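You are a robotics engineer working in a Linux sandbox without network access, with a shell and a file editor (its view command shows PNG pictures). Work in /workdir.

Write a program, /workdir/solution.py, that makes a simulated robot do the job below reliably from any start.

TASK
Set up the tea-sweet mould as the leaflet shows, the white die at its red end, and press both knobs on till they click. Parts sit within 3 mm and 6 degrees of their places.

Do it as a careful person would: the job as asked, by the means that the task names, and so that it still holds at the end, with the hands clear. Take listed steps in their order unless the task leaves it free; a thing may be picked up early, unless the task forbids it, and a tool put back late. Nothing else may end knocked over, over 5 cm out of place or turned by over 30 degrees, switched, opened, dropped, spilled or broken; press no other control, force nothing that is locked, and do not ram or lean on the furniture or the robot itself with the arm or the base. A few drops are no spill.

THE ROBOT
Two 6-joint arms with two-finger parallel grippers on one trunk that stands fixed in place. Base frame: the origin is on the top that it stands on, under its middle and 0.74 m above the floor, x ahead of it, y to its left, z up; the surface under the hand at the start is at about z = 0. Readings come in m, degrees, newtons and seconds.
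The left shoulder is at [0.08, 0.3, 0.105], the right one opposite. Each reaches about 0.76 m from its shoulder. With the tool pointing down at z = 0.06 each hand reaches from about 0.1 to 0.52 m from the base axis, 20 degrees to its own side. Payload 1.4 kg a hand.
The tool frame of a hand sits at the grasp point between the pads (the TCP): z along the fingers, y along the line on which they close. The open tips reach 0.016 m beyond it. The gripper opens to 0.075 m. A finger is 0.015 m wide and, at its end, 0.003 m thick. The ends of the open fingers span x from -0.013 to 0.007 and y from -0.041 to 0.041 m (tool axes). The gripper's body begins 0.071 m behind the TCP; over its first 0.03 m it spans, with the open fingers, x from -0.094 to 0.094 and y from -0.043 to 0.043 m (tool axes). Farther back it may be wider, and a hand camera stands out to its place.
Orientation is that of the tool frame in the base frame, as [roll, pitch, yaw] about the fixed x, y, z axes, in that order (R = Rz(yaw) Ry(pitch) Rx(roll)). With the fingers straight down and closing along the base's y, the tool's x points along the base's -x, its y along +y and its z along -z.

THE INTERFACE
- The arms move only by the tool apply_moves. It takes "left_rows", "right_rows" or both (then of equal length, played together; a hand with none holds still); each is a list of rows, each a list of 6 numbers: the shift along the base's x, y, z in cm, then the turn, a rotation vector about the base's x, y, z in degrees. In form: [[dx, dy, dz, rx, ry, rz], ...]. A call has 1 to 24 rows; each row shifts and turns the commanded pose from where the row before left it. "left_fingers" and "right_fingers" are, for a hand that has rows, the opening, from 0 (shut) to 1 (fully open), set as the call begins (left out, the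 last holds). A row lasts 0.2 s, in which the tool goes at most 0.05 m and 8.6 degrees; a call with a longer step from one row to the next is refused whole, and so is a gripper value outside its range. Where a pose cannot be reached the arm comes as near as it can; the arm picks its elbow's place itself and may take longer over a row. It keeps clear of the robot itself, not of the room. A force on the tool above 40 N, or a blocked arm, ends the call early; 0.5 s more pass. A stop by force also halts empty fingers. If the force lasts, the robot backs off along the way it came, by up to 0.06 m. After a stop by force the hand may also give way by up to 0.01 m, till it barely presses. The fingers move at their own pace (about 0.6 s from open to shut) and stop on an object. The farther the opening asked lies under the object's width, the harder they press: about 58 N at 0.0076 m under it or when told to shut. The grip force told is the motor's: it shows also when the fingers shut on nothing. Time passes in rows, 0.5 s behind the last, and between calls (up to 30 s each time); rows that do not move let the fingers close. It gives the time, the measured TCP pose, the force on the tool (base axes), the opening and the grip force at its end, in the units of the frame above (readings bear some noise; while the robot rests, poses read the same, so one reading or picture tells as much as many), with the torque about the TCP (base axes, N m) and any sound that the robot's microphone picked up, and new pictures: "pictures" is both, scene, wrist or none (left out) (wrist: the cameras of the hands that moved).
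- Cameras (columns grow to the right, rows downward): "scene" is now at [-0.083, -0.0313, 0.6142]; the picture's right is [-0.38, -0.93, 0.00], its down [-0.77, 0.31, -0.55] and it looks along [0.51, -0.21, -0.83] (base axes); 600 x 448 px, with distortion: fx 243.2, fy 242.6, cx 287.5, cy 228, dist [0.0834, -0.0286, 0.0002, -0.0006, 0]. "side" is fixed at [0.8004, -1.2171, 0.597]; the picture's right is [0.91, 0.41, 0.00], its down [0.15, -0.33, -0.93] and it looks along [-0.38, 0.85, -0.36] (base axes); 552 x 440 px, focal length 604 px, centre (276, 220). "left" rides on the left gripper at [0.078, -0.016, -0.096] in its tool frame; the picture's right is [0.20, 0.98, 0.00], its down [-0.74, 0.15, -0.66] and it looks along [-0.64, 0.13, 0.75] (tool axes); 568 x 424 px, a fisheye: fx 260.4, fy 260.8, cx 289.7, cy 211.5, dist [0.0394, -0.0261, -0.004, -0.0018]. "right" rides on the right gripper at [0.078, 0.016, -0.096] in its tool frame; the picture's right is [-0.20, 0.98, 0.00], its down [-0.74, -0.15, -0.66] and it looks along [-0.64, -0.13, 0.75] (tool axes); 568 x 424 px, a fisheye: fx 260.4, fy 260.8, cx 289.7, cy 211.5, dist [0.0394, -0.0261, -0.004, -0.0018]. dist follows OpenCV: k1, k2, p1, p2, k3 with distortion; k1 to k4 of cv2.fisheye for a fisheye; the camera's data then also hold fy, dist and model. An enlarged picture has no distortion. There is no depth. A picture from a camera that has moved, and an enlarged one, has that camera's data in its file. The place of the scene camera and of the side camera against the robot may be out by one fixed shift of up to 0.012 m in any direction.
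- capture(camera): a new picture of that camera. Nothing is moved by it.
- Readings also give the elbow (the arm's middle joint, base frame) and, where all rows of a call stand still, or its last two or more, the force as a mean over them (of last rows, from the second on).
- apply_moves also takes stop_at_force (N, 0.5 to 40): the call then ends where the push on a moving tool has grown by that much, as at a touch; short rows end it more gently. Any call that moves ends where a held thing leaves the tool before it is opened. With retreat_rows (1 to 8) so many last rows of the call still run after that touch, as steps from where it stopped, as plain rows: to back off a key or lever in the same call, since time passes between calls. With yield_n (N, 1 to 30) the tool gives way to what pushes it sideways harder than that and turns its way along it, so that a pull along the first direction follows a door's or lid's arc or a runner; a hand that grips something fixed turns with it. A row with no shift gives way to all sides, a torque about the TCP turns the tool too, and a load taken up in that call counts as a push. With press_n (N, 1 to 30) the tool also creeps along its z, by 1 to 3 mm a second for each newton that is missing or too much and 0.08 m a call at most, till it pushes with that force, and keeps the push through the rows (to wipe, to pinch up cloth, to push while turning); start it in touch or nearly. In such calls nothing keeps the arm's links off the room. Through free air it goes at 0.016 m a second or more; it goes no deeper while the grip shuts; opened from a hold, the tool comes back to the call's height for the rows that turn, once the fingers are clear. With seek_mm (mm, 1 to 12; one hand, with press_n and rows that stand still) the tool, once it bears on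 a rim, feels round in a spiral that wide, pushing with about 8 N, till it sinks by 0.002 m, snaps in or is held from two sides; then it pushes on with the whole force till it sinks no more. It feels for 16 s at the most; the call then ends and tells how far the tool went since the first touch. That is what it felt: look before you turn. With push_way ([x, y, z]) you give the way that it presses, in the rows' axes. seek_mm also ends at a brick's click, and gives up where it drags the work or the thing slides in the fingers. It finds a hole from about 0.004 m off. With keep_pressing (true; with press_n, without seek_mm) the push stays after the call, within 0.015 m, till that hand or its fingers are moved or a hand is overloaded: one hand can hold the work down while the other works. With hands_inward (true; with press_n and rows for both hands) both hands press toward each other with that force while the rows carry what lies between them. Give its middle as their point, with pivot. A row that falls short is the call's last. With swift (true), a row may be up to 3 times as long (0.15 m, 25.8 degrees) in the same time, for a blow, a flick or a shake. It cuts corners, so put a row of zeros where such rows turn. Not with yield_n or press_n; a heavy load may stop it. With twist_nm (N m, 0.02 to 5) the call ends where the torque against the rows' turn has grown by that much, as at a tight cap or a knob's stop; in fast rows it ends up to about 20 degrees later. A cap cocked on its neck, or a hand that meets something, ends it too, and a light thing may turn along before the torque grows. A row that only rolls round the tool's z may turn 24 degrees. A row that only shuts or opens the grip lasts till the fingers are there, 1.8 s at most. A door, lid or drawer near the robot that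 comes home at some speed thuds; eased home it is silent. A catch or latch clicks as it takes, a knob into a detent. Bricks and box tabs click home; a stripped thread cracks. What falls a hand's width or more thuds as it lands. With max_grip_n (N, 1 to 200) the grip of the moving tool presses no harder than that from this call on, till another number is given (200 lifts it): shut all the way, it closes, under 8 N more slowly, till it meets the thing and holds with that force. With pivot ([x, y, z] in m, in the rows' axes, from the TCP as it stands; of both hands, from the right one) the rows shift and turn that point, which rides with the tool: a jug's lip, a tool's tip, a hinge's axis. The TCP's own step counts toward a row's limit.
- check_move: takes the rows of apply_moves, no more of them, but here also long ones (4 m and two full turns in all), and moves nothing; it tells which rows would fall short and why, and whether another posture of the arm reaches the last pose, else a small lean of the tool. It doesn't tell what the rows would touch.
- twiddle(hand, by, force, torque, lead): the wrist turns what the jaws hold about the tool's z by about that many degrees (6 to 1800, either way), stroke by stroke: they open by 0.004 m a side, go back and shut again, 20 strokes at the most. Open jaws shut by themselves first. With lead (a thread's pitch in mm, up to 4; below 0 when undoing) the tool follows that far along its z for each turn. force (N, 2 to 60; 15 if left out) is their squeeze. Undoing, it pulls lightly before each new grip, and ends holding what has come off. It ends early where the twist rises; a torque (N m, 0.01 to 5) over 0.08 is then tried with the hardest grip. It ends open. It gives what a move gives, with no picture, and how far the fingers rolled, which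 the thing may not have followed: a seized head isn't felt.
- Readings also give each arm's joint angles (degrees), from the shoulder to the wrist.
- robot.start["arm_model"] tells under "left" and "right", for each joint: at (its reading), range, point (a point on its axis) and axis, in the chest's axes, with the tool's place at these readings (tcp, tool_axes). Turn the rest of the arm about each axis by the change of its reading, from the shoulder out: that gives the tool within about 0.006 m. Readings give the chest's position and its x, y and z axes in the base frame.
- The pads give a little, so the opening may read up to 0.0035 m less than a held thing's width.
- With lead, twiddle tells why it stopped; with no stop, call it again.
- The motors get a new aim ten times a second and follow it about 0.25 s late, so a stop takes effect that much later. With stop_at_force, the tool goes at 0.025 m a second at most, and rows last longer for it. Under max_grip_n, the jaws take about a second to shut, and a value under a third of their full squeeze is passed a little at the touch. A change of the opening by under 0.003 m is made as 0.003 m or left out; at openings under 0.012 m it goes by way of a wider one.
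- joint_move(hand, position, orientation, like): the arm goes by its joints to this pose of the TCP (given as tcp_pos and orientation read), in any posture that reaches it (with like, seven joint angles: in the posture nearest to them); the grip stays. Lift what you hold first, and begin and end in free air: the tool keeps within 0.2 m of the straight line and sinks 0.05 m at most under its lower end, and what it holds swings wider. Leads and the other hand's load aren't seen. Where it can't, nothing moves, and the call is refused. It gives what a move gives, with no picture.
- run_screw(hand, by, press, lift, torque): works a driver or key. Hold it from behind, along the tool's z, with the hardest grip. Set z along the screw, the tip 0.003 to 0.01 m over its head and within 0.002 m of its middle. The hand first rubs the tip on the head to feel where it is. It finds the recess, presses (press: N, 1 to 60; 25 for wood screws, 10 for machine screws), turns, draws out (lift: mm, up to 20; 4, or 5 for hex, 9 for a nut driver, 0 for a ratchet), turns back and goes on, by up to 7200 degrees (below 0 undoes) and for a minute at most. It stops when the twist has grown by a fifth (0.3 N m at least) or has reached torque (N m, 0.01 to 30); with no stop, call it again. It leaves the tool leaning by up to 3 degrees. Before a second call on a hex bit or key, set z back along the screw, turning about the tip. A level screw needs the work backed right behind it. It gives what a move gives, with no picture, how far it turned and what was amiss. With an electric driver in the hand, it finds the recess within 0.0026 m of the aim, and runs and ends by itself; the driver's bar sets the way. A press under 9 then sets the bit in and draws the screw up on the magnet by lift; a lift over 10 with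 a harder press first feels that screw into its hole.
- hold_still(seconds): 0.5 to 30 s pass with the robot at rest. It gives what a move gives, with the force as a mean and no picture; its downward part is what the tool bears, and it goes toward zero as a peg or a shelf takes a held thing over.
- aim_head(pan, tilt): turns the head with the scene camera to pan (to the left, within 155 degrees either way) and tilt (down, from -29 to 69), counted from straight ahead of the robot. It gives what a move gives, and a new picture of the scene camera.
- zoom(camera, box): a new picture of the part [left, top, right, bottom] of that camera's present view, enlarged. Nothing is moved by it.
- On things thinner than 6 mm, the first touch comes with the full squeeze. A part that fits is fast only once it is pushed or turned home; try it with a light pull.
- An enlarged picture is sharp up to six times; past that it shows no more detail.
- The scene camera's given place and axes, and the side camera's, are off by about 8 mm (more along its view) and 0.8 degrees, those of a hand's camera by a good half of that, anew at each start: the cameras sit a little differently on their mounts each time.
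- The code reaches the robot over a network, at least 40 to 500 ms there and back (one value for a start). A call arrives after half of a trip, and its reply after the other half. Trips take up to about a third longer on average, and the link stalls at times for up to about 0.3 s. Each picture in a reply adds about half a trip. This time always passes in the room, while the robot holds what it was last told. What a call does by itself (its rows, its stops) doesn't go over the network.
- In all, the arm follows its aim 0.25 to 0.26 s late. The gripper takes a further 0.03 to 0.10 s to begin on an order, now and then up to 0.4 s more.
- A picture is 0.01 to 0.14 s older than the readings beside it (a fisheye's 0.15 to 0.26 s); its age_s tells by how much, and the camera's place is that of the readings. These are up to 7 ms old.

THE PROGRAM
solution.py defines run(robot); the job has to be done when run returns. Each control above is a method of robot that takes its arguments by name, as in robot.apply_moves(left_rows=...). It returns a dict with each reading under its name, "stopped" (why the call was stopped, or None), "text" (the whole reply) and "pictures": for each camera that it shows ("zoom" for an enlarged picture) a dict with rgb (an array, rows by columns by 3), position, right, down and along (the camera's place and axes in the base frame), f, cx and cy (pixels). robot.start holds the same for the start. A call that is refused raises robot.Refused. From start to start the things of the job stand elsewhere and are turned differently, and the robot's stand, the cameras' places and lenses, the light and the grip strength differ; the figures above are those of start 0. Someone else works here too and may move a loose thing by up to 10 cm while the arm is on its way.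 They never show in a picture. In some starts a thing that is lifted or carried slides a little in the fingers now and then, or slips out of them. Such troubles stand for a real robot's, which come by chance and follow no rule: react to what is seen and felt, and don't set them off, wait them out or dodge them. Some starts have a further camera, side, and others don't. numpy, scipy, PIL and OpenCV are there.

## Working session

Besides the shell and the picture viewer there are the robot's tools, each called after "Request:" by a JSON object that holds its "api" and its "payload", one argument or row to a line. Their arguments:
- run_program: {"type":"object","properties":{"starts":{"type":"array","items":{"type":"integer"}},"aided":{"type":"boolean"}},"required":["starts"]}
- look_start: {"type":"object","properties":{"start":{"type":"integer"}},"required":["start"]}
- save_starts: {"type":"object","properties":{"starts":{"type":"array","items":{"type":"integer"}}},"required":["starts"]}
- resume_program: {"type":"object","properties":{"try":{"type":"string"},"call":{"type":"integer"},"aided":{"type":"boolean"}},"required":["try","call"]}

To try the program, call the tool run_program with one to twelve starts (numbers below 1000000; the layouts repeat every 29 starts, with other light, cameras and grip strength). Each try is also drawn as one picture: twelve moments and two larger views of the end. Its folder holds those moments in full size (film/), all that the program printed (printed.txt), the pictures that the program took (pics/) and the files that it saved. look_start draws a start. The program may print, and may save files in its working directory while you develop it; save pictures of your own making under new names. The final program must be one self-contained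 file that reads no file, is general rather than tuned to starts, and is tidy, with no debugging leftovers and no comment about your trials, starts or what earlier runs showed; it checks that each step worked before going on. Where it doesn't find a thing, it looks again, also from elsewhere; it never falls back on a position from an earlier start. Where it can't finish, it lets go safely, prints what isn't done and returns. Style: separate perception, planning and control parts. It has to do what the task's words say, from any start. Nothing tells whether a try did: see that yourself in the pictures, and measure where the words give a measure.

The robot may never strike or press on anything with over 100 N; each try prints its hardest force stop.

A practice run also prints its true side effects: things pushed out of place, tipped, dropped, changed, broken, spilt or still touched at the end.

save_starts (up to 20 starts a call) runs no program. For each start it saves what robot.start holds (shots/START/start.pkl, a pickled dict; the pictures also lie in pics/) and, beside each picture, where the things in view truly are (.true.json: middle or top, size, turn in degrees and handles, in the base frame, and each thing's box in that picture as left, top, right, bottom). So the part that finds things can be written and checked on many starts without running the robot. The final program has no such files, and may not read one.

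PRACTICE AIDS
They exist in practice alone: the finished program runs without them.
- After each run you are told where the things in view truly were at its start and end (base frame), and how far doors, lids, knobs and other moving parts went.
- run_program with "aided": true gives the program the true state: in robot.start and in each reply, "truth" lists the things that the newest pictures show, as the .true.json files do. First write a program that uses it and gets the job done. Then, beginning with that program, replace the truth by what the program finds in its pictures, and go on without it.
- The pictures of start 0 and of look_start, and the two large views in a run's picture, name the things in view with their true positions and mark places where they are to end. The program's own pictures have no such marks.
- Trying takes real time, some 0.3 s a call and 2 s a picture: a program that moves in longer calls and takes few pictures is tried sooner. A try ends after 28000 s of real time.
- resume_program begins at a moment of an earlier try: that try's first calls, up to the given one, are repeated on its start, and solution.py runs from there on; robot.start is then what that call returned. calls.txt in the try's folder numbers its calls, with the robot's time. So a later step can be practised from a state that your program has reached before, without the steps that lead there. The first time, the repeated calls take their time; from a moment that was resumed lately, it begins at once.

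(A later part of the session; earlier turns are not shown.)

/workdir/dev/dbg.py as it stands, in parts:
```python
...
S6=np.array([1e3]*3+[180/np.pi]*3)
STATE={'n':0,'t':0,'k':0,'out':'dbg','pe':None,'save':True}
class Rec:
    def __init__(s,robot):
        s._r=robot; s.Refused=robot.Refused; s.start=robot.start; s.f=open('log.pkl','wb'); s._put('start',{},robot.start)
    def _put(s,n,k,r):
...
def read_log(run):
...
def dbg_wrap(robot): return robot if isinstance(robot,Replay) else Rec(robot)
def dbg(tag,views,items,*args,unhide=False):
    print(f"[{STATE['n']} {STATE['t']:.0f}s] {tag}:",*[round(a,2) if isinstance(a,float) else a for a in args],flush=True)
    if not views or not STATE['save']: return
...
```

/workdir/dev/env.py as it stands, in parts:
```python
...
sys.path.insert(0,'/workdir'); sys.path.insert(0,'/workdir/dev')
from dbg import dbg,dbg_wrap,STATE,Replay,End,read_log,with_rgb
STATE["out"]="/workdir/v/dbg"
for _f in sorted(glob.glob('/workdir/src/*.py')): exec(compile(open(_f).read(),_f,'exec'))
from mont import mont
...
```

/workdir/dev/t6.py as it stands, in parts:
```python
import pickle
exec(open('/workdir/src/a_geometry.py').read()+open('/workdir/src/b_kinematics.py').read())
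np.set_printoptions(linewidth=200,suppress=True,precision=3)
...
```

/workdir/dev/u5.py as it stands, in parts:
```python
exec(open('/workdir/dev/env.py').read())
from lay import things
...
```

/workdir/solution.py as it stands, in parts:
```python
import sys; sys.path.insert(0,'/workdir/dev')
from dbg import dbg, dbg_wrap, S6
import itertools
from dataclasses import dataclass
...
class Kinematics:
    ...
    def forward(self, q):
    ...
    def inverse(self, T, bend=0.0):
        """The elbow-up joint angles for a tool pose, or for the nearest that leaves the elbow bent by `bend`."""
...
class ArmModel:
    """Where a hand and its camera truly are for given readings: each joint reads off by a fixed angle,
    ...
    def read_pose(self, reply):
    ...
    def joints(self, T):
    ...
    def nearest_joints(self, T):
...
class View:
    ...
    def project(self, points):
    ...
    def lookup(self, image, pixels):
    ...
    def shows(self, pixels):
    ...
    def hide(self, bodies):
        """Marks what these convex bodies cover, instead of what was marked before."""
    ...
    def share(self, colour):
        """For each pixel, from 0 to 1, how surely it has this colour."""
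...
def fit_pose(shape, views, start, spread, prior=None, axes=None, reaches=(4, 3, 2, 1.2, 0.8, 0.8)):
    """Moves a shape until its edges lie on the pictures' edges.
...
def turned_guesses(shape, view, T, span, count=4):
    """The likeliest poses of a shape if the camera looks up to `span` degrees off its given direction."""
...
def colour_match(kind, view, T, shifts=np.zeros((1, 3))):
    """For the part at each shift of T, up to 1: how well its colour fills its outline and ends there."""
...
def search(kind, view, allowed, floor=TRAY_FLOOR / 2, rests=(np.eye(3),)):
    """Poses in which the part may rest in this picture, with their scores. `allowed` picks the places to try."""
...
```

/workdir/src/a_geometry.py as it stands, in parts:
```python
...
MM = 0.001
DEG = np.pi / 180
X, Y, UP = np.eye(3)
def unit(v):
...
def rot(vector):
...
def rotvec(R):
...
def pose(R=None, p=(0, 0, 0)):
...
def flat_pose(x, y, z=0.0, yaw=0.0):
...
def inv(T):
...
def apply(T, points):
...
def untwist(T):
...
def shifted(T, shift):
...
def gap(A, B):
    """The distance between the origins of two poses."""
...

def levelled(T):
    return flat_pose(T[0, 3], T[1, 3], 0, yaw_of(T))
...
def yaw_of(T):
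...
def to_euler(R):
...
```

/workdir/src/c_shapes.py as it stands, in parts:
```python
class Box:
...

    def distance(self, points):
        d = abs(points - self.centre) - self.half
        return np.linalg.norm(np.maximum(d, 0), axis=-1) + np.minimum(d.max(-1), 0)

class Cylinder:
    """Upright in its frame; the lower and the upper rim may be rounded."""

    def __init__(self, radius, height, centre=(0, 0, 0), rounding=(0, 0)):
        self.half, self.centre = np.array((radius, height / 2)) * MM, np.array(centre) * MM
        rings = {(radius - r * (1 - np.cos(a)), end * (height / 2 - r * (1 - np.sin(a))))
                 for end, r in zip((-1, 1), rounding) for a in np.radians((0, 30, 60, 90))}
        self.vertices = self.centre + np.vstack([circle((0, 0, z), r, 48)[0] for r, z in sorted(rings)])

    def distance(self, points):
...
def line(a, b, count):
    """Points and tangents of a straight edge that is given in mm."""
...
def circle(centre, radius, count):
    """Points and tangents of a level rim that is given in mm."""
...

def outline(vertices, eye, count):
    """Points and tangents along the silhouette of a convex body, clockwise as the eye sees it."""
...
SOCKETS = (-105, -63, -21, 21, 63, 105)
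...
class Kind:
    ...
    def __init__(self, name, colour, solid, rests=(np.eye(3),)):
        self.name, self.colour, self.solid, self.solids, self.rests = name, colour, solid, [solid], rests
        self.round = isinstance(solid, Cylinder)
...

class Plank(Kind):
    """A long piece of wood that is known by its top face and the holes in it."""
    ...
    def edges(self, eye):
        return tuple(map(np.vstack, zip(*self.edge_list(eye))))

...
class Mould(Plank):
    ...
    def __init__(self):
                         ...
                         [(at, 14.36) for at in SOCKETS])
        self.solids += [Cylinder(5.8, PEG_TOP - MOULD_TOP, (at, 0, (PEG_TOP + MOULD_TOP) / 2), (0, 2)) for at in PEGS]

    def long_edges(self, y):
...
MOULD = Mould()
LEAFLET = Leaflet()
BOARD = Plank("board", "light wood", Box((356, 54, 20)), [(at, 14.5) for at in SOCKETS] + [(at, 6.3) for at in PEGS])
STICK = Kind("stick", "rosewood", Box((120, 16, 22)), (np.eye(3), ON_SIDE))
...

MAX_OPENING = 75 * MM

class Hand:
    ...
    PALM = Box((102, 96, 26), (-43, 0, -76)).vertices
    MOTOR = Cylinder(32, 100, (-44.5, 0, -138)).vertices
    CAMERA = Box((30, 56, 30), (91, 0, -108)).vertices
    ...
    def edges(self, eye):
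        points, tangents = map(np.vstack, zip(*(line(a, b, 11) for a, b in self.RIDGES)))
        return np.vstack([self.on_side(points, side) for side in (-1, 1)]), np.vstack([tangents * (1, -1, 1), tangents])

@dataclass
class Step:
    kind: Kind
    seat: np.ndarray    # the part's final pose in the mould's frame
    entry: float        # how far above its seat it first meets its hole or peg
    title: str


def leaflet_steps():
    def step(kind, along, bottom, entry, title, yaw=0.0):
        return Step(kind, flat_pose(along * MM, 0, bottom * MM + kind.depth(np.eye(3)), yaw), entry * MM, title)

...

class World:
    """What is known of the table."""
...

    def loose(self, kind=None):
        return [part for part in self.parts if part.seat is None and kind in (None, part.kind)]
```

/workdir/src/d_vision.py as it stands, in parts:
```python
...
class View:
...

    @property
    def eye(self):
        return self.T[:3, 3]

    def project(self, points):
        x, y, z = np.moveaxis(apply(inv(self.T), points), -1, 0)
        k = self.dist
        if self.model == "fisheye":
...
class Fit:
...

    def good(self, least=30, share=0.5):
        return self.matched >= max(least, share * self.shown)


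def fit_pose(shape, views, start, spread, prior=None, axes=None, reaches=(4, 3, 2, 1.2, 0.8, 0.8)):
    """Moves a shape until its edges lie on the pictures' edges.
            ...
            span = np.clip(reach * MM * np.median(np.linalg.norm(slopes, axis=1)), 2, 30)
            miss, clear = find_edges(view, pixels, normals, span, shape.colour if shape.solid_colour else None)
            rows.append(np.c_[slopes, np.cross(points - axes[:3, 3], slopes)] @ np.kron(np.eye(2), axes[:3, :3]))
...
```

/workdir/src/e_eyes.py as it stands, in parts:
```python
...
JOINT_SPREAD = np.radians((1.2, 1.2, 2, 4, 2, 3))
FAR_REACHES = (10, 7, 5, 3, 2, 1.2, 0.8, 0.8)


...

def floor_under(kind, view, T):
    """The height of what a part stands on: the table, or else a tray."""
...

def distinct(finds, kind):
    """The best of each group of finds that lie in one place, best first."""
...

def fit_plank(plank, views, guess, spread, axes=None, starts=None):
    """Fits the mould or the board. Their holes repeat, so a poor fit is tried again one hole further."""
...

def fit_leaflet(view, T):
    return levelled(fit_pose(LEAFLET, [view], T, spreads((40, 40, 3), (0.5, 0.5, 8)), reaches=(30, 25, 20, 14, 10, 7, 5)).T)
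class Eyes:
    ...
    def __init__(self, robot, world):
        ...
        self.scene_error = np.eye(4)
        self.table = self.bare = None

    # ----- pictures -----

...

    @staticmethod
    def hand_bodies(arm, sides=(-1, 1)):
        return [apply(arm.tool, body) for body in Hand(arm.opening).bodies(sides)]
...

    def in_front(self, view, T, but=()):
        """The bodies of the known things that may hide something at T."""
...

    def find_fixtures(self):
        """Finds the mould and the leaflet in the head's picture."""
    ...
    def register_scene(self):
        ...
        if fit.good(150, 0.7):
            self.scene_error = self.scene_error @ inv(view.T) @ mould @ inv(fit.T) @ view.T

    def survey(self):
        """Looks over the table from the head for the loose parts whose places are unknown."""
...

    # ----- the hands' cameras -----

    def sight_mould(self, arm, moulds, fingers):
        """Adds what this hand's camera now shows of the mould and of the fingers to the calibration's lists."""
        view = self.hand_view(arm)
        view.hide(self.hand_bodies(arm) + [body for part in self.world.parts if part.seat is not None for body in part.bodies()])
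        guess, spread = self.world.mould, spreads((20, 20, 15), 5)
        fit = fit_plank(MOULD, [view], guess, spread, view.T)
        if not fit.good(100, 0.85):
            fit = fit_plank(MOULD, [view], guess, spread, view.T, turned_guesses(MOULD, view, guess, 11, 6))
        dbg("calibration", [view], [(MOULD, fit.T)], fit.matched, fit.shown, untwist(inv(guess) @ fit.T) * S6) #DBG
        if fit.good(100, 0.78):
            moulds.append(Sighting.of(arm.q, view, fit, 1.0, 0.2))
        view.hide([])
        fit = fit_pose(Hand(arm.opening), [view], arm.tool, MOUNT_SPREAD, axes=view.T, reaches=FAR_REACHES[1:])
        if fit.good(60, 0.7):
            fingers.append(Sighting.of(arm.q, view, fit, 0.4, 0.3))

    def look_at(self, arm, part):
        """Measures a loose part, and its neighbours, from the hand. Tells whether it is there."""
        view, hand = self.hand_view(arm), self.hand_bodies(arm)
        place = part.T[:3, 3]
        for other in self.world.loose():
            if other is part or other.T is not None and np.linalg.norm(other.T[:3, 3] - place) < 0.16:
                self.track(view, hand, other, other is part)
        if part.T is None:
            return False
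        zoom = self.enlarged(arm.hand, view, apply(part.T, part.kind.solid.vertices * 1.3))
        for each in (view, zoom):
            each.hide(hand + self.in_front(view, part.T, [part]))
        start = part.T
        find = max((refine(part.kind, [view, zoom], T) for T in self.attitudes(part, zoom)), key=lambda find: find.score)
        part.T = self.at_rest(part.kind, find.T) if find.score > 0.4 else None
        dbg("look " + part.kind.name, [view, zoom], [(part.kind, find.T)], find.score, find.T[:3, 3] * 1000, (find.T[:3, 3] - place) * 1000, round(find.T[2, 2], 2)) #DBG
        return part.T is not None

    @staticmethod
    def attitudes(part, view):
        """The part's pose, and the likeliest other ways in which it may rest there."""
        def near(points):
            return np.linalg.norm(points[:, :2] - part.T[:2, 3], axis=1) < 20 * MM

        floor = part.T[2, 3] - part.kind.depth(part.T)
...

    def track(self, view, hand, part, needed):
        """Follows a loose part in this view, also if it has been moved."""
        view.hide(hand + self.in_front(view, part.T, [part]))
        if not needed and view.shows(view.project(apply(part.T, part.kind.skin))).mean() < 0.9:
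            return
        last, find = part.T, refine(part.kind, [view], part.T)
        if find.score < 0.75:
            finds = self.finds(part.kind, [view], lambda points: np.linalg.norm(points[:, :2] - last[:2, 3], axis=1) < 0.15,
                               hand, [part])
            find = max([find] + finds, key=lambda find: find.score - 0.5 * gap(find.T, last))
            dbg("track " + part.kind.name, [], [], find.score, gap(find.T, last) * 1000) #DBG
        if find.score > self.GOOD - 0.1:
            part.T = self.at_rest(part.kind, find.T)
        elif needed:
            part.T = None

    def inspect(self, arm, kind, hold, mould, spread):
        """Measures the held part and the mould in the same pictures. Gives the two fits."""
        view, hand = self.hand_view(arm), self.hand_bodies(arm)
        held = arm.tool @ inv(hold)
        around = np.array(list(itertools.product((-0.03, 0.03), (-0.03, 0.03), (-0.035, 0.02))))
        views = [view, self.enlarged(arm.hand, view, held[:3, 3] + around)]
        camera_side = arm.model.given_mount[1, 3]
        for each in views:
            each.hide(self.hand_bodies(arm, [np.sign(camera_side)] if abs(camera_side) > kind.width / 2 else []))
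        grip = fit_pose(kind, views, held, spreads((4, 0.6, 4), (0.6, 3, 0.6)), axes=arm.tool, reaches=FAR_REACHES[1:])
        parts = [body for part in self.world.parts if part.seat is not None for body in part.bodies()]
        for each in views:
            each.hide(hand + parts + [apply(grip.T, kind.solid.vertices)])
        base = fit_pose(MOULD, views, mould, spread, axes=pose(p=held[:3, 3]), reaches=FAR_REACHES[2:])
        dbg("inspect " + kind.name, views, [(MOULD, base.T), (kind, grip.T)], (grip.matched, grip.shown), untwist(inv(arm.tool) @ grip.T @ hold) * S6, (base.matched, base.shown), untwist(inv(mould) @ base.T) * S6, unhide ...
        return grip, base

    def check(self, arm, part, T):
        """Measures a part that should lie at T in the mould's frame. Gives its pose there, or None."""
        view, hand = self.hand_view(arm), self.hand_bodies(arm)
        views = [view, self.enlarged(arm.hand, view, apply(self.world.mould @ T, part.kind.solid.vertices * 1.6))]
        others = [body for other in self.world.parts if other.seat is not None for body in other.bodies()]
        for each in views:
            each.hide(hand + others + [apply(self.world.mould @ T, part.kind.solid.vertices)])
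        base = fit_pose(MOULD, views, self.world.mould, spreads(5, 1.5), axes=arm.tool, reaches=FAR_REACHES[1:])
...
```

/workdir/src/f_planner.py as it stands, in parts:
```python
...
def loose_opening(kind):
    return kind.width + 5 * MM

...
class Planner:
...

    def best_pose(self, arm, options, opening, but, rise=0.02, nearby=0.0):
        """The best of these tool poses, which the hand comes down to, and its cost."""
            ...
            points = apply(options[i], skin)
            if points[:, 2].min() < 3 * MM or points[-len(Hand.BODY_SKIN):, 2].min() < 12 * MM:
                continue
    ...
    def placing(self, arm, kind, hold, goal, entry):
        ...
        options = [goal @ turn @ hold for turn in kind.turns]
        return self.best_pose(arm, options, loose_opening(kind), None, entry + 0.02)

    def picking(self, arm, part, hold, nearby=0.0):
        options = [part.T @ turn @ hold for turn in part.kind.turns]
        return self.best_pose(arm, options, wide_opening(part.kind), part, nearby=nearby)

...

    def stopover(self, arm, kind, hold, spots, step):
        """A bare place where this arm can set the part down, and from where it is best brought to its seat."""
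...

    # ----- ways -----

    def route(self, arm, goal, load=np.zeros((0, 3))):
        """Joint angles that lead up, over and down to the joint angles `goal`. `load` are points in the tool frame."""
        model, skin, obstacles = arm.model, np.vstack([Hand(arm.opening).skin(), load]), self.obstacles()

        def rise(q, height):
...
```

```bash
cd /workdir; cp -r src src_v1; python - <<'E'
import re
p='src/c_shapes.py'; s=open(p).read()
def sub(a,b):
    global s
    assert s.count(a)==1,a
    s=s.replace(a,b)
sub(s[s.index('class Cylinder:'):s.index('    def distance(self, points):\n        p = points - self.centre')],'''class Cylinder:
    """An upright turned body, from (radius, height) pairs. Distances are to the plain cylinder around it."""

    def __init__(self, *profile):
        radii, heights = np.array(profile).T * MM
        self.half, self.centre = np.array((radii.max(), np.ptp(heights) / 2)), UP * (heights.max() + heights.min()) / 2
        self.vertices = np.vstack([circle((0, 0, z), radius, 48)[0] for radius, z in profile])

''')
sub("self.name, self.colour, self.solid, self.solids, self.rests = name, colour, solid, [solid], rests","self.name, self.colour, self.solid, self.rests = name, colour, solid, rests")
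sub('''class Plank(Kind):''','''class Die(Kind):
    """A flower die. Its flower is on its upper face, which has a sharp rim."""

    FACE = 18.85

    def __init__(self, colour):
        solid = Cylinder((13, -self.FACE), (14, 1.4 - self.FACE), (14, self.FACE - 2.8), (12, self.FACE))
        super().__init__(colour + " die", colour, solid, (np.eye(3), ON_SIDE))

    def edges(self, eye):
        points, tangents = circle((0, 0, self.FACE), 12, 44)
        near = (points[:, :2] @ unit(eye[:2]) > 2 * MM) & (eye[2] > (self.FACE + 8) * MM)
        return joined([super().edges(eye), (points[near], tangents[near])])


class Plank(Kind):''')
sub("        return tuple(map(np.vstack, zip(*self.edge_list(eye))))","        return joined(self.edge_list(eye))")
sub("        points, tangents = map(np.vstack, zip(*(line(a, b, 11) for a, b in self.RIDGES)))","        points, tangents = joined(line(a, b, 11) for a, b in self.RIDGES)")
sub('''def outline(vertices''','''def joined(edges):
    return tuple(map(np.vstack, zip(*edges)))


def outline(vertices''')
sub('''        self.solids += [Cylinder(5.8, PEG_TOP - MOULD_TOP, (at, 0, (PEG_TOP + MOULD_TOP) / 2), (0, 2)) for at in PEGS]
''','')
sub(s[s.index('BOARD = Plank('):s.index('MAX_OPENING =')],'''PEG = Kind("peg", "brass", Cylinder((6, MOULD_TOP), (6, PEG_TOP - 3), (4, PEG_TOP)))
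BOARD = Plank("board", "light wood", Box((356, 54, 20)), [(at, 15.2) for at in SOCKETS] + [(at, 6.5) for at in PEGS])
STICK = Kind("stick", "rosewood", Box((120, 16, 22)), (np.eye(3), ON_SIDE))
KNOB = Kind("knob", "rosewood", Cylinder((13, -13), (13, 8.5), (10.85, 11.3), (9.15, 13)), (np.eye(3), ON_SIDE))
DIES = [Die(colour) for colour in DIE_ORDER]


class Group:
    """Pieces, each a kind and its pose, as one shape. They hide each other, and `screens` hide them too."""

    solid_colour = False
    SIGHT = np.array([1.5, 3, 5, 8, 12, 17, 23, 30, 38, 47, 58, 70, 85]) * MM

    def __init__(self, pieces, screens=()):
        self.pieces, self.screens = pieces, screens
        self.known = []

    def edges(self, eye):
        for near, edges in self.known:
            if np.linalg.norm(near - eye) < 4 * MM:
                return edges
        self.known.append((eye, joined(self.free_edges(piece, eye) for piece in self.pieces)))
        return self.known[-1][1]

    def free_edges(self, piece, eye):
        kind, T = piece
        points, tangents = kind.edges(apply(inv(T), eye))
        points, tangents = apply(T, points), tangents @ T[:3, :3].T
        for other in (*self.pieces, *self.screens):
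            if other is not piece:
                sight = points[:, None] + unit(eye - points)[:, None] * self.SIGHT[:, None]
                free = (other[0].solid.distance(apply(inv(other[1]), sight)) > 0.4 * MM + 0.03 * self.SIGHT).all(1)
                points, tangents = points[free], tangents[free]
        return points, tangents


''')
sub("MOTOR = Cylinder(32, 100, (-44.5, 0, -138)).vertices","MOTOR = Cylinder((32, -188), (32, -88)).vertices - X * 44.5 * MM")
sub('''    def loose(self''','''    def assembly(self):
        """The mould with all that sits in it, in the mould's frame."""
        return Group([(MOULD, np.eye(4))] + [(PEG, flat_pose(at * MM, 0)) for at in PEGS]
                     + [(part.kind, part.seat) for part in self.parts if part.seat is not None])

    def loose(self''')
open(p,'w').write(s)

p='src/d_vision.py'; s=open(p).read()
sub("miss, clear = find_edges(view, pixels, normals, span, shape.colour if shape.solid_colour else None)","miss, clear = find_edges(view, pixels, normals, span, shape.colour if shape.solid_colour and reach >= 2 else None)")
sub('''    def good(self, least=30, share=0.5):
        return self.matched >= max(least, share * self.shown)
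''','''    @property
    def quality(self):
        return self.matched / (self.shown + 15)

    def good(self, least, share):
        return self.matched >= max(least, share * self.shown)
''')
sub("reaches=(4, 3, 2, 1.2, 0.8, 0.8)):","reaches=(7, 5, 3, 2, 1.2, 0.8, 0.8)):")
open(p,'w').write(s)
E
grep -n "Cylinder\|solids" src/*.py
```

```text
src/c_shapes.py:12:class Cylinder:
src/c_shapes.py:95:        self.round = isinstance(solid, Cylinder)
src/c_shapes.py:120:        solid = Cylinder((13, -self.FACE), (14, 1.4 - self.FACE), (14, self.FACE - 2.8), (12, self.FACE))
src/c_shapes.py:199:PEG = Kind("peg", "brass", Cylinder((6, MOULD_TOP), (6, PEG_TOP - 3), (4, PEG_TOP)))
src/c_shapes.py:202:KNOB = Kind("knob", "rosewood", Cylinder((13, -13), (13, 8.5), (10.85, 11.3), (9.15, 13)), (np.eye(3), ON_SIDE))
src/c_shapes.py:248:    MOTOR = Cylinder((32, -188), (32, -88)).vertices - X * 44.5 * MM
src/f_planner.py:6:MAST = Cylinder(42, 700, (0, 0, 350))
src/f_planner.py:7:ARM_FOOT = Cylinder(52, 150, (0, 0, 75))
src/f_planner.py:55:        found = [(solid, world.mould, 0.0) for solid in MOULD.solids]
```

```bash
cd /workdir; python - <<'E'
p='src/e_eyes.py'; s=open(p).read()
def sub(a,b):
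    global s
    assert s.count(a)==1,a
    s=s.replace(a,b)
def cut(a,b,new):
    global s
    i=s.index(a); j=s.index(b,i) if b else len(s)
    s=s[:i]+new+s[j:]
sub('''FAR_REACHES = (10, 7, 5, 3, 2, 1.2, 0.8, 0.8)
''','''FROM_HEAD = spreads((20, 20, 0.5), (0.3, 0.3, 12))      # how freely a resting part is fitted
FROM_HAND = spreads((20, 20, 4), (0.7, 0.7, 12))
FAR_REACHES = (10, 7, 5, 3, 2, 1.2, 0.8, 0.8)
''')
cut('def floor_under(','def distinct(','''def grounded(kind, view, T):
    """The pose moved along the line of sight until the part stands on the table, or else in a tray."""
    beside = view.project(apply(T, kind.probes(apply(inv(T), view.eye))[1]))
    shown = view.shows(beside)
    on_table = kind is BOARD or view.lookup(view.share("table"), beside[shown]).sum() > 0.35 * shown.sum()
    height = kind.depth(T) + (0.0 if on_table else TRAY_FLOOR)
    return pose(T[:3, :3], view.eye + (T[:3, 3] - view.eye) * (height - view.eye[2]) / (T[2, 3] - view.eye[2]))


def refine(kind, views, T, spread):
    """Fits a part that rests near T, and rates the result."""
    fit = (fit_plank if kind is BOARD else fit_pose)(kind, views, T, spread)
    colour = max(colour_match(kind, view, fit.T)[0] for view in views)
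    return Find(np.sqrt(colour * fit.matched / max(fit.shown, 50)), fit.T)


''')
cut('def fit_plank(','def fit_leaflet(','''def best_fit(shape, views, starts, spread, prior, axes=None, reaches=FAR_REACHES):
    return max((fit_pose(shape, views, start, spread, prior, axes, reaches) for start in starts), key=lambda fit: fit.quality)


def fit_plank(plank, views, guess, spread, axes=None, starts=None):
    """Fits the mould or the board. Their holes repeat, so a poor fit is tried again one hole further."""
    fit = best_fit(plank, views, starts or [guess], spread, guess, axes)
    if fit.good(100, 0.93):
        return fit
    return best_fit(plank, views, [fit.T @ flat_pose(x * MM, 0) for x in (0, -42, -21, 21, 42)], spread, guess, axes)


''')
sub('''    def in_front(self''','''    def hand_views(self, arm, points):
        """The hand camera's picture, and the part of it around these points enlarged."""
        view = self.hand_view(arm)
        return [view, self.enlarged(arm.hand, view, points)]

    def in_front(self''')
cut('    def survey(self):','    # ----- the hands','''    def find_mould_again(self, wide):
        """Follows the mould if it has been moved."""
        old, assembly = self.world.mould, self.world.assembly()
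        zoom = self.enlarged("scene", wide, apply(old, MOULD.solid.vertices * 1.5))
        fit = fit_plank(assembly, [zoom], old, FROM_HEAD)
        if not fit.good(150, 0.75):
            hits = [T @ flat_pose(0, 0, 0, np.pi * (T[:3, 0] @ old[:3, 0] < 0))
                    for kind in (MOULD, BOARD) for _, T in search(kind, wide, self.on_table, 0.0)[:2]]
            fit = fit_plank(assembly, [zoom], old, FROM_HEAD * (3, 3, 1, 1, 1, 1), starts=[fit.T, *map(levelled, hits)])
        dbg("mould again", [zoom], [(assembly, fit.T)], fit.matched, fit.shown, untwist(inv(old) @ fit.T) * S6) #DBG
        if fit.good(150, 0.6) and np.linalg.norm(untwist(inv(old) @ fit.T) / spreads(5, 1.5)) > 1:
            self.world.move_mould(fit.T)

    def survey(self):
        """Looks over the table from the head for the loose parts whose places are unknown."""
        wide = self.picture("scene")
        self.find_table(wide)
        self.find_mould_again(wide)
        self.world.leaflet = fit_leaflet(wide, self.world.leaflet)
        corners = np.array(list(itertools.product((-0.2, 0.2), (-0.2, 0.2), (0.0, 0.04))))
        tiles = [self.enlarged("scene", wide, corners + (x, y, 0)) for x in (0.26, 0.6) for y in (-0.45, -0.12, 0.2)]
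        self.find_missing(lambda kind: [wide] if kind is BOARD else tiles, FROM_HEAD)
        dbg("survey", tiles, [(p.kind, p.T) for p in self.world.parts if p.T is not None] + [(LEAFLET, self.world.leaflet)]) #DBG

    def find_missing(self, views_for, spread, bodies=()):
        for kind in (BOARD, STICK, KNOB, *DIES):
            missing = [part for part in self.world.loose(kind) if part.T is None]
            if missing:
                finds = self.finds(kind, views_for(kind), self.on_table, spread, bodies)
                dbg("finds " + kind.name, [], [], [(round(f.score, 2), *(f.T[:3, 3] * 1000).round().tolist(), round(f.T[2, 2])) for f in finds[:3]]) #DBG
                for part, find in zip(missing, finds):
                    if find.score > self.GOOD:
                        part.T = self.at_rest(kind, find.T)

    def finds(self, kind, views, allowed, spread, bodies=(), but=()):
        """Parts of this kind in these pictures, other than the known ones."""
        known = [body for part in self.world.parts if part not in but and part.kind.colour == kind.colour
                 for body in part.bodies()]
        finds = []
        for view in views:
            view.hide([*bodies, *known, apply(self.world.leaflet, LEAFLET.solid.vertices)])
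            for floor in self.world.floors():
                hits = search(kind, view, lambda points: allowed(points) & (self.world.floor_at(points) == floor),
                              floor or TRAY_FLOOR / 2, kind.rests)
                finds += [refine(kind, [view], T if floor else grounded(kind, view, T), spread) for _, T in hits[:6]]
        for find in finds:
            find.score -= 0.06 * (find.T[2, 2] < 0.5)
        return distinct(finds, kind)

''')
cut('    def sight_mould(','    @staticmethod\n    def at_rest','''    def sight_mould(self, arm, moulds, fingers):
        """Adds what this hand's camera now shows of the mould and of the fingers to the calibration's lists."""
        view, assembly = self.hand_view(arm), self.world.assembly()
        guess, spread = self.world.mould, spreads((20, 20, 15), 5)
        fit = fit_plank(assembly, [view], guess, spread, view.T)
        if not fit.good(100, 0.85):
            fit = fit_plank(assembly, [view], guess, spread, view.T, turned_guesses(MOULD, view, guess, 11, 6))
        dbg("calibration", [view], [(assembly, fit.T)], fit.matched, fit.shown, untwist(inv(guess) @ fit.T) * S6) #DBG
        if fit.good(100, 0.78):
            moulds.append(Sighting.of(arm.q, view, fit, 1.0, 0.2))
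        view.hide([])
        fit = fit_pose(Hand(arm.opening), [view], arm.tool, MOUNT_SPREAD, axes=view.T)
        if fit.good(60, 0.7):
            fingers.append(Sighting.of(arm.q, view, fit, 0.4, 0.3))

    def look_around(self, arm):
        """Looks from the hand for the loose parts whose places are unknown."""
        view = self.hand_view(arm)
        self.find_missing(lambda kind: [view], FROM_HAND, self.hand_bodies(arm))
        dbg("around", [view], [(p.kind, p.T) for p in self.world.loose() if p.T is not None]) #DBG

    def look_at(self, arm, part):
        """Measures a loose part, and its neighbours, from the hand. Tells whether it is there."""
        view, hand, kind = self.hand_view(arm), self.hand_bodies(arm), part.kind
        place = part.T[:3, 3]
        for other in self.world.loose():
            if other is part or other.T is not None and np.linalg.norm(other.T[:3, 3] - place) < 0.16:
                self.track(view, hand, other, other is part)
        if part.T is None:
            dbg("lost " + kind.name, [view], []) #DBG
            return False
        views = [view, self.enlarged(arm.hand, view, apply(part.T, kind.solid.vertices * 1.3))]
        for each in views:
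            each.hide(hand + self.in_front(view, part.T, [part]))
        find = refine(kind, views, part.T, FROM_HAND)
        if find.score < 0.7:
            others = [refine(kind, views, T, FROM_HAND) for T in self.other_rests(part, views[1])]
            find = max([find] + others, key=lambda find: find.score + 0.08 * find.T[2, 2])
        part.T = self.at_rest(kind, find.T) if find.score > 0.4 else None
        dbg("look " + kind.name, views, [(kind, find.T)], find.score, find.T[:3, 3] * 1000, (find.T[:3, 3] - place) * 1000, round(find.T[2, 2], 2)) #DBG
        return part.T is not None

    @staticmethod
    def other_rests(part, view):
        """The likeliest pose of the part if it rests otherwise than is thought."""
        def near(points):
            return np.linalg.norm(points[:, :2] - part.T[:2, 3], axis=1) < 20 * MM

        floor = part.T[2, 3] - part.kind.depth(part.T)
        others = [rest for rest in part.kind.rests if abs(rest[2, 2] - part.T[2, 2]) > 0.5]
        return [T for _, T in search(part.kind, view, near, floor, others)[:1]]

''')
cut('    def track(',None,'''    def track(self, view, hand, part, needed):
        """Follows a loose part in this view, also if it has been moved."""
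        def near(points):
            return np.linalg.norm(points[:, :2] - last[:2, 3], axis=1) < 0.15

        view.hide(hand + self.in_front(view, part.T, [part]))
        if not needed and view.shows(view.project(apply(part.T, part.kind.skin))).mean() < 0.9:
            return
        last, find = part.T, refine(part.kind, [view], part.T, FROM_HAND)
        if find.score < 0.7:
            finds = self.finds(part.kind, [view], near, FROM_HAND, hand, [part])
            dbg("track " + part.kind.name, [], [], find.score, [(round(f.score, 2), round(gap(f.T, last) * 1000)) for f in finds[:2]]) #DBG
            find = max([find] + finds, key=lambda find: find.score - 0.5 * gap(find.T, last))
        if find.score > self.GOOD - 0.1 * needed:
            part.T = self.at_rest(part.kind, find.T)
        elif needed:
            part.T = None

    def fit_load(self, arm, views):
        """Measures how the held part sits in the fingers."""
        kind, hold = arm.load.part.kind, arm.load.hold
        camera_side = arm.model.given_mount[1, 3]
        for view in views:
            view.hide(self.hand_bodies(arm, [np.sign(camera_side)] if abs(camera_side) > kind.width / 2 else []))
        fit = fit_pose(kind, views, arm.held, spreads((3, 0.6, 3), (0.6, 2, 0.6)), axes=arm.tool, reaches=FAR_REACHES[2:])
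        if not fit.good(60, 0.8):
            slides = itertools.product((-6 * MM, 0, 6 * MM), (0, 6 * MM, 12 * MM), (-12 * DEG, 0, 12 * DEG))
            starts = [arm.tool @ pose(rot(Y * turn), (x, 0, z)) @ inv(hold) for x, z, turn in slides]
            slid = best_fit(kind, views, starts, spreads((10, 0.6, 10), (1, 15, 1)), arm.held, arm.tool, FAR_REACHES[1:])
            dbg("slid?", [], [], (fit.matched, fit.shown), (slid.matched, slid.shown), untwist(inv(arm.tool) @ slid.T @ hold) * S6) #DBG
            fit = slid if slid.quality > fit.quality + 0.06 else fit
        return fit

    def fit_mould(self, arm, views, guess, spread, bodies):
        """Measures the mould as this hand's camera sees it; `bodies` hide some of it."""
        assembly, axes = self.world.assembly(), pose(p=arm.tool[:3, 3])
        for view in views:
            view.hide(self.hand_bodies(arm) + bodies)
        fit = fit_pose(assembly, views, guess, spread, axes=axes, reaches=FAR_REACHES[2:])
        if not fit.good(0, 0.75):
            moved = fit_plank(assembly, views, guess, spreads((15, 15, 4), (1, 1, 4)), axes)
            dbg("mould moved?", [], [], (fit.matched, fit.shown), (moved.matched, moved.shown), untwist(inv(guess) @ moved.T) * S6) #DBG
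            fit = moved if moved.quality > fit.quality + 0.08 else fit
        return fit

    def inspect(self, arm, mould, spread):
        """Measures the held part and the mould in the same pictures. Gives the mould's fit."""
        kind = arm.load.part.kind
        around = np.array(list(itertools.product((-0.03, 0.03), (-0.03, 0.03), (-0.035, 0.02))))
        views = self.hand_views(arm, arm.held[:3, 3] + around)
        load = self.fit_load(arm, views)
        base = self.fit_mould(arm, views, mould, spread, [apply(load.T, kind.solid.vertices)])
        dbg("inspect " + kind.name, views, [(self.world.assembly(), base.T), (kind, load.T)], (load.matched, load.shown), untwist(inv(arm.tool) @ load.T @ arm.load.hold) * S6, (base.matched, base.shown), untwist(inv(mould) @ base.T) * S6, unhide=True) #DBG
        if not load.good(40, 0.4):
            raise Mishap(f"the {kind.name} cannot be made out in the fingers")
        arm.load.hold = inv(load.T) @ arm.tool
        return base

    def check(self, arm, kind, seat, mould):
        """Measures a part that should lie at `seat` in the mould's frame. Gives its pose there, or None."""
        views = self.hand_views(arm, apply(mould @ seat, kind.solid.vertices * 1.6))
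        base = self.fit_mould(arm, views, mould, spreads(3, 1), [apply(mould @ seat, kind.solid.vertices)])
        for view in views:
            view.hide(self.hand_bodies(arm))
        shape = Group([(kind, np.eye(4))], [(other, inv(seat) @ T) for other, T in self.world.assembly().pieces])
        T = base.T @ seat
        fit = fit_pose(shape, views, T, spreads(1.5, 1), reaches=FAR_REACHES[3:])
        if not fit.good(40, 0.8):
            starts = [T @ flat_pose(x * MM, 0, z * MM) for x in (-5, 0, 5) for z in (0, 5, 10)]
            other = best_fit(shape, views, starts, spreads(6, 6), T, reaches=FAR_REACHES[1:])
            dbg("misplaced?", [], [], (fit.matched, fit.shown), (other.matched, other.shown), untwist(inv(T) @ other.T) * S6) #DBG
            fit = other if other.quality > fit.quality + 0.1 else fit
        dbg("check " + kind.name, views, [(self.world.assembly(), base.T), (shape, fit.T)], (fit.matched, fit.shown), (base.matched, base.shown), untwist(inv(T) @ fit.T) * S6, colour_match(kind, views[1], fit.T), unhide=True) #DBG
        if base.good(100, 0.7):
            self.world.move_mould(base.T)
        return inv(base.T) @ fit.T if fit.good(40, 0.45) else None
''')
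open(p,'w').write(s)

p='src/c_shapes.py'; s=open(p).read()
sub('''    def loose(self''','''    def floors(self):
        """The heights of the table, the mould and, once it is on, the board."""
        return [0.0, MOULD_TOP * MM] + [part.T[2, 3] + BOARD.top * MM for part in self.seated(BOARD)]

    def floor_at(self, points):
        x, y = abs(apply(inv(self.mould), points).T[:2] / MM)
        level = sum((x < plank.x) & (y < plank.y) for plank in (MOULD, BOARD)[:len(self.floors()) - 1])
        return np.array(self.floors())[level]

    def seated(self, kind):
        return [part for part in self.parts if part.seat is not None and part.kind is kind]

    def loose(self''')
sub('''class World:''','''@dataclass
class Load:
    part: Part
    hold: np.ndarray            # the tool's pose in the part's frame


class Mishap(Exception):
    """Something did not go as planned."""


class World:''')
open(p,'w').write(s)

p='src/f_planner.py'; s=open(p).read()
sub("Cylinder(42, 700, (0, 0, 350))","Cylinder((42, 0), (42, 700))")
sub("Cylinder(52, 150, (0, 0, 75))","Cylinder((52, 0), (52, 150))")
sub("found = [(solid, world.mould, 0.0) for solid in MOULD.solids]","found = [(MOULD.solid, world.mould, 0.0)] + [(PEG.solid, world.mould @ flat_pose(at * MM, 0), 0.0) for at in PEGS]")
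sub("def best_pose(self, arm, options, opening, but, rise=0.02, nearby=0.0):","def best_pose(self, arm, options, opening, but, floor=0.0, rise=0.02, nearby=0.0):")
sub("if points[:, 2].min() < 3 * MM or points[-len(Hand.BODY_SKIN):, 2].min() < 12 * MM:","if points[:, 2].min() < floor + 3 * MM or points[-len(Hand.BODY_SKIN):, 2].min() < floor + 10 * MM:")
sub("None, entry + 0.02)","None, rise=entry + 0.02)")
sub("        return self.best_pose(arm, options, wide_opening(part.kind), part, nearby=nearby)","        floor = min(part.T[2, 3] - part.kind.depth(part.T), 2 * TRAY_FLOOR)\n        return self.best_pose(arm, options, wide_opening(part.kind), part, floor, nearby=nearby)")
sub("return kind.width + 5 * MM","return kind.width + 7 * MM")
sub('''    def route(self, arm, goal, load=np.zeros((0, 3))):
        """Joint angles that lead up, over and down to the joint angles `goal`. `load` are points in the tool frame."""
        model, skin, obstacles = arm.model, np.vstack([Hand(arm.opening).skin(), load]), self.obstacles()
''','''    def route(self, arm, goal):
        """Joint angles that lead up, over and down to the joint angles `goal`."""
        model, skin, obstacles = arm.model, Hand(arm.opening).skin(), self.obstacles()
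        if arm.load:
            skin = np.vstack([skin, apply(inv(arm.load.hold), arm.load.part.kind.skin)])
''')
sub('''    @staticmethod
    def parking(arm):''','''    def lookouts(self, places):
        """For each of these places on the table that a hand's camera can look down at: the arm and its joint angles."""
        obstacles, skin = self.obstacles(), Hand(MAX_OPENING).skin()
        for place in places:
            options = []
            for arm, heading, tilt in itertools.product(self.arms, np.radians(np.arange(0, 360, 30)), (0, 25 * DEG)):
                ahead = rot(UP * heading) @ X * (0.02 + 0.3 * tilt)
                T = pose(hand_attitude(heading, tilt), place - ahead + UP * 0.135)
                options.append((self.strain(arm.model, T) + 3 * tilt, arm, T))
            for strain, arm, T in sorted(options, key=lambda option: option[0]):
                if strain < 5 and self.clearance(apply(T, skin), obstacles) > 0.015:
                    yield arm, arm.model.joints(T)
                    break

    @staticmethod
    def parking(arm):''')
open(p,'w').write(s)
E
cat > src/g_arm.py <<'E'
# =====================================================================================================
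# Control
# =====================================================================================================

class Arm:
    """Moves one arm to true poses, and keeps its readings. A move that is stopped raises a Mishap."""

    ROWS = 24
    SHAKE = np.radians((0.8, 1.1, -1.0, 0.8, 0.9, 0.9))

    def __init__(self, robot, hand):
        self.robot, self.hand = robot, hand
        self.model = ArmModel(robot.start, hand)
        self.take(robot.start)
        self.command = self.model.read_pose(robot.start)
        self.adrift = True          # the robot's aim may differ from `command`
        self.bias = np.zeros(6)     # what the joints sag
        self.load = None

    def take(self, reply):
        self.reply = reply
        self.q = self.model.kinematics.inverse(self.model.read_pose(reply))
        self.opening = reply[self.hand + "_gripper_width"]

    @property
    def tool(self):
        return self.model.tool(self.q)

    @property
    def held(self):
        return self.tool @ inv(self.load.hold)

    def grips(self, kind):
        return abs(self.opening - kind.width + 1.2 * MM) < 3 * MM and self.reply[self.hand + "_gripper_force"] > 10

    def accept(self, reply, aim_known=True):
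        self.take(reply)
        if reply["stopped"] or not aim_known:
            self.command, self.adrift = self.model.read_pose(reply), True
        dbg_reply(self, reply) #DBG
        if reply["stopped"]:
            raise Mishap(f"the {self.hand} arm was stopped: {reply['stopped']}")

    def call(self, rows, **options):
        rows = {self.hand + "_rows": np.asarray(rows, float).tolist()}
        self.accept(self.robot.apply_moves(**rows, **options), "press_n" not in options)

    def swing(self, q):
        """Lets the robot find its own way to a posture, in free air."""
        T = self.model.kinematics.forward(q)
        reply = self.robot.joint_move(hand=self.hand, position=T[:3, 3].tolist(), orientation=to_euler(T).tolist(),
                                      like=np.degrees(np.insert(q, 2, 0)).tolist())
        self.command, self.adrift = T, False
        self.accept(reply)

    def play(self, postures):
        """Commands one posture per row."""
        for i in range(0, len(postures), self.ROWS):
            poses = [self.command, *map(self.model.kinematics.forward, postures[i:i + self.ROWS])]
            self.command = poses[-1]
            self.call([np.r_[(B[:3, 3] - A[:3, 3]) * 100, np.degrees(rotvec(B @ inv(A)))] for A, B in zip(poses, poses[1:])])

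    def follow(self, path, pace=0.028):
        """Goes along a path of postures, at most `pace` metres a row."""
        path = np.array(between([self.model.kinematics.inverse(self.command), *(q + self.bias for q in path)], 3 * DEG))
        poses = [self.model.kinematics.forward(q) for q in path]
        lengths = [max(gap(a, b), np.linalg.norm(rotvec(inv(a) @ b)) * 0.25, 1e-9) for a, b in zip(poses, poses[1:])]
        run = np.r_[0, np.cumsum(lengths)]
        marks = np.linspace(0, run[-1], int(np.ceil(run[-1] / pace)) + 1)[1:]
        self.play([*np.stack([np.interp(marks, run, joint) for joint in path.T], -1), path[-1], path[-1]])

    def straight(self, T, pace=0.012):
        """Goes to a true tool pose in a straight line."""
        start = self.tool
        turn, shift = rotvec(T @ inv(start)), T[:3, 3] - start[:3, 3]
        shares = np.linspace(0, 1, int(np.linalg.norm(shift) / 0.01) + 2)[1:]
        self.follow([self.model.nearest_joints(pose(rot(turn * s) @ start[:3, :3], start[:3, 3] + shift * s))
                     for s in shares], pace)

    def plumb(self, T, height, step=1.3 * MM, linger=4, shake=(0.8, 0.5)):
        """Goes along the vertical through the tool pose T to this height above it, and gives the height reached.

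        The joints are shaken a little on the way, which frees them from their friction.
        """
        start = self.tool[2, 3] - T[2, 3]
        heights = np.r_[np.linspace(start, height, int(abs(height - start) / step) + 2)[1:], [height] * linger]
        postures = [self.model.nearest_joints(shifted(T, UP * z)) + self.bias for z in heights]
        sizes = np.linspace(*shake, len(heights)) * (-1) ** np.arange(len(heights))
        self.play([q + self.SHAKE * size for q, size in zip(postures, sizes)] + postures[-1:] * 2)
        return self.tool[2, 3] - T[2, 3]

    def settle(self, T, tolerance, tries=2):
        """Comes to rest within `tolerance` of a true tool pose in free air, from above."""
        if self.adrift:
            self.swing(self.model.kinematics.inverse(self.command))
        goal, over = self.model.nearest_joints(T), shifted(T, UP * max(self.tool[2, 3] - T[2, 3], 0))
        if gap(self.tool, over) > 8 * MM or np.linalg.norm(rotvec(inv(T) @ self.tool)) > 3 * DEG:
            self.straight(over)
        for _ in range(tries):
            self.plumb(T, 0.0, 5 * MM, 15, (1.0, 0.2))
            dbg("settle", [], [], (self.tool[:3, 3] - T[:3, 3]) * 1000, np.degrees(self.q - goal), np.degrees(self.bias)) #DBG
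            if abs(goal - self.q).max() > 1.8 * DEG:
                self.bias, self.adrift = np.zeros(6), True
                raise Mishap(f"something holds the {self.hand} hand back")
            self.bias = np.clip(self.bias + 0.5 * (goal - self.q), -DEG, DEG)
            if gap(self.tool, T) < tolerance:
                break

    def relax(self):
        """Stops pushing on whatever the hand touches."""
        self.play([self.q + self.bias] * 2)

    def grip(self, opening):
        self.call(np.zeros((4, 6)), **{self.hand + "_fingers": float(np.clip(opening / MAX_OPENING, 0, 1))})

    def press(self, force, rows, **options):
        """Pushes straight down with this force."""
        self.call(np.zeros((rows, 6)), press_n=force, push_way=[0, 0, -1], **options)
E
cat > src/h_job.py <<'E'
class Job:
    """Does the leaflet's steps one by one, and checks each before it goes on."""

    HOVER = 0.065
    TRIES = 8
    HEAD_AIMS = ((-15, 58), (-30, 52), (0, 52))

    def __init__(self, robot):
        self.robot = robot
        self.steps = leaflet_steps()
        self.world = World(self.steps)
        self.arms = [Arm(robot, "right"), Arm(robot, "left")]
        self.eyes = Eyes(robot, self.world)
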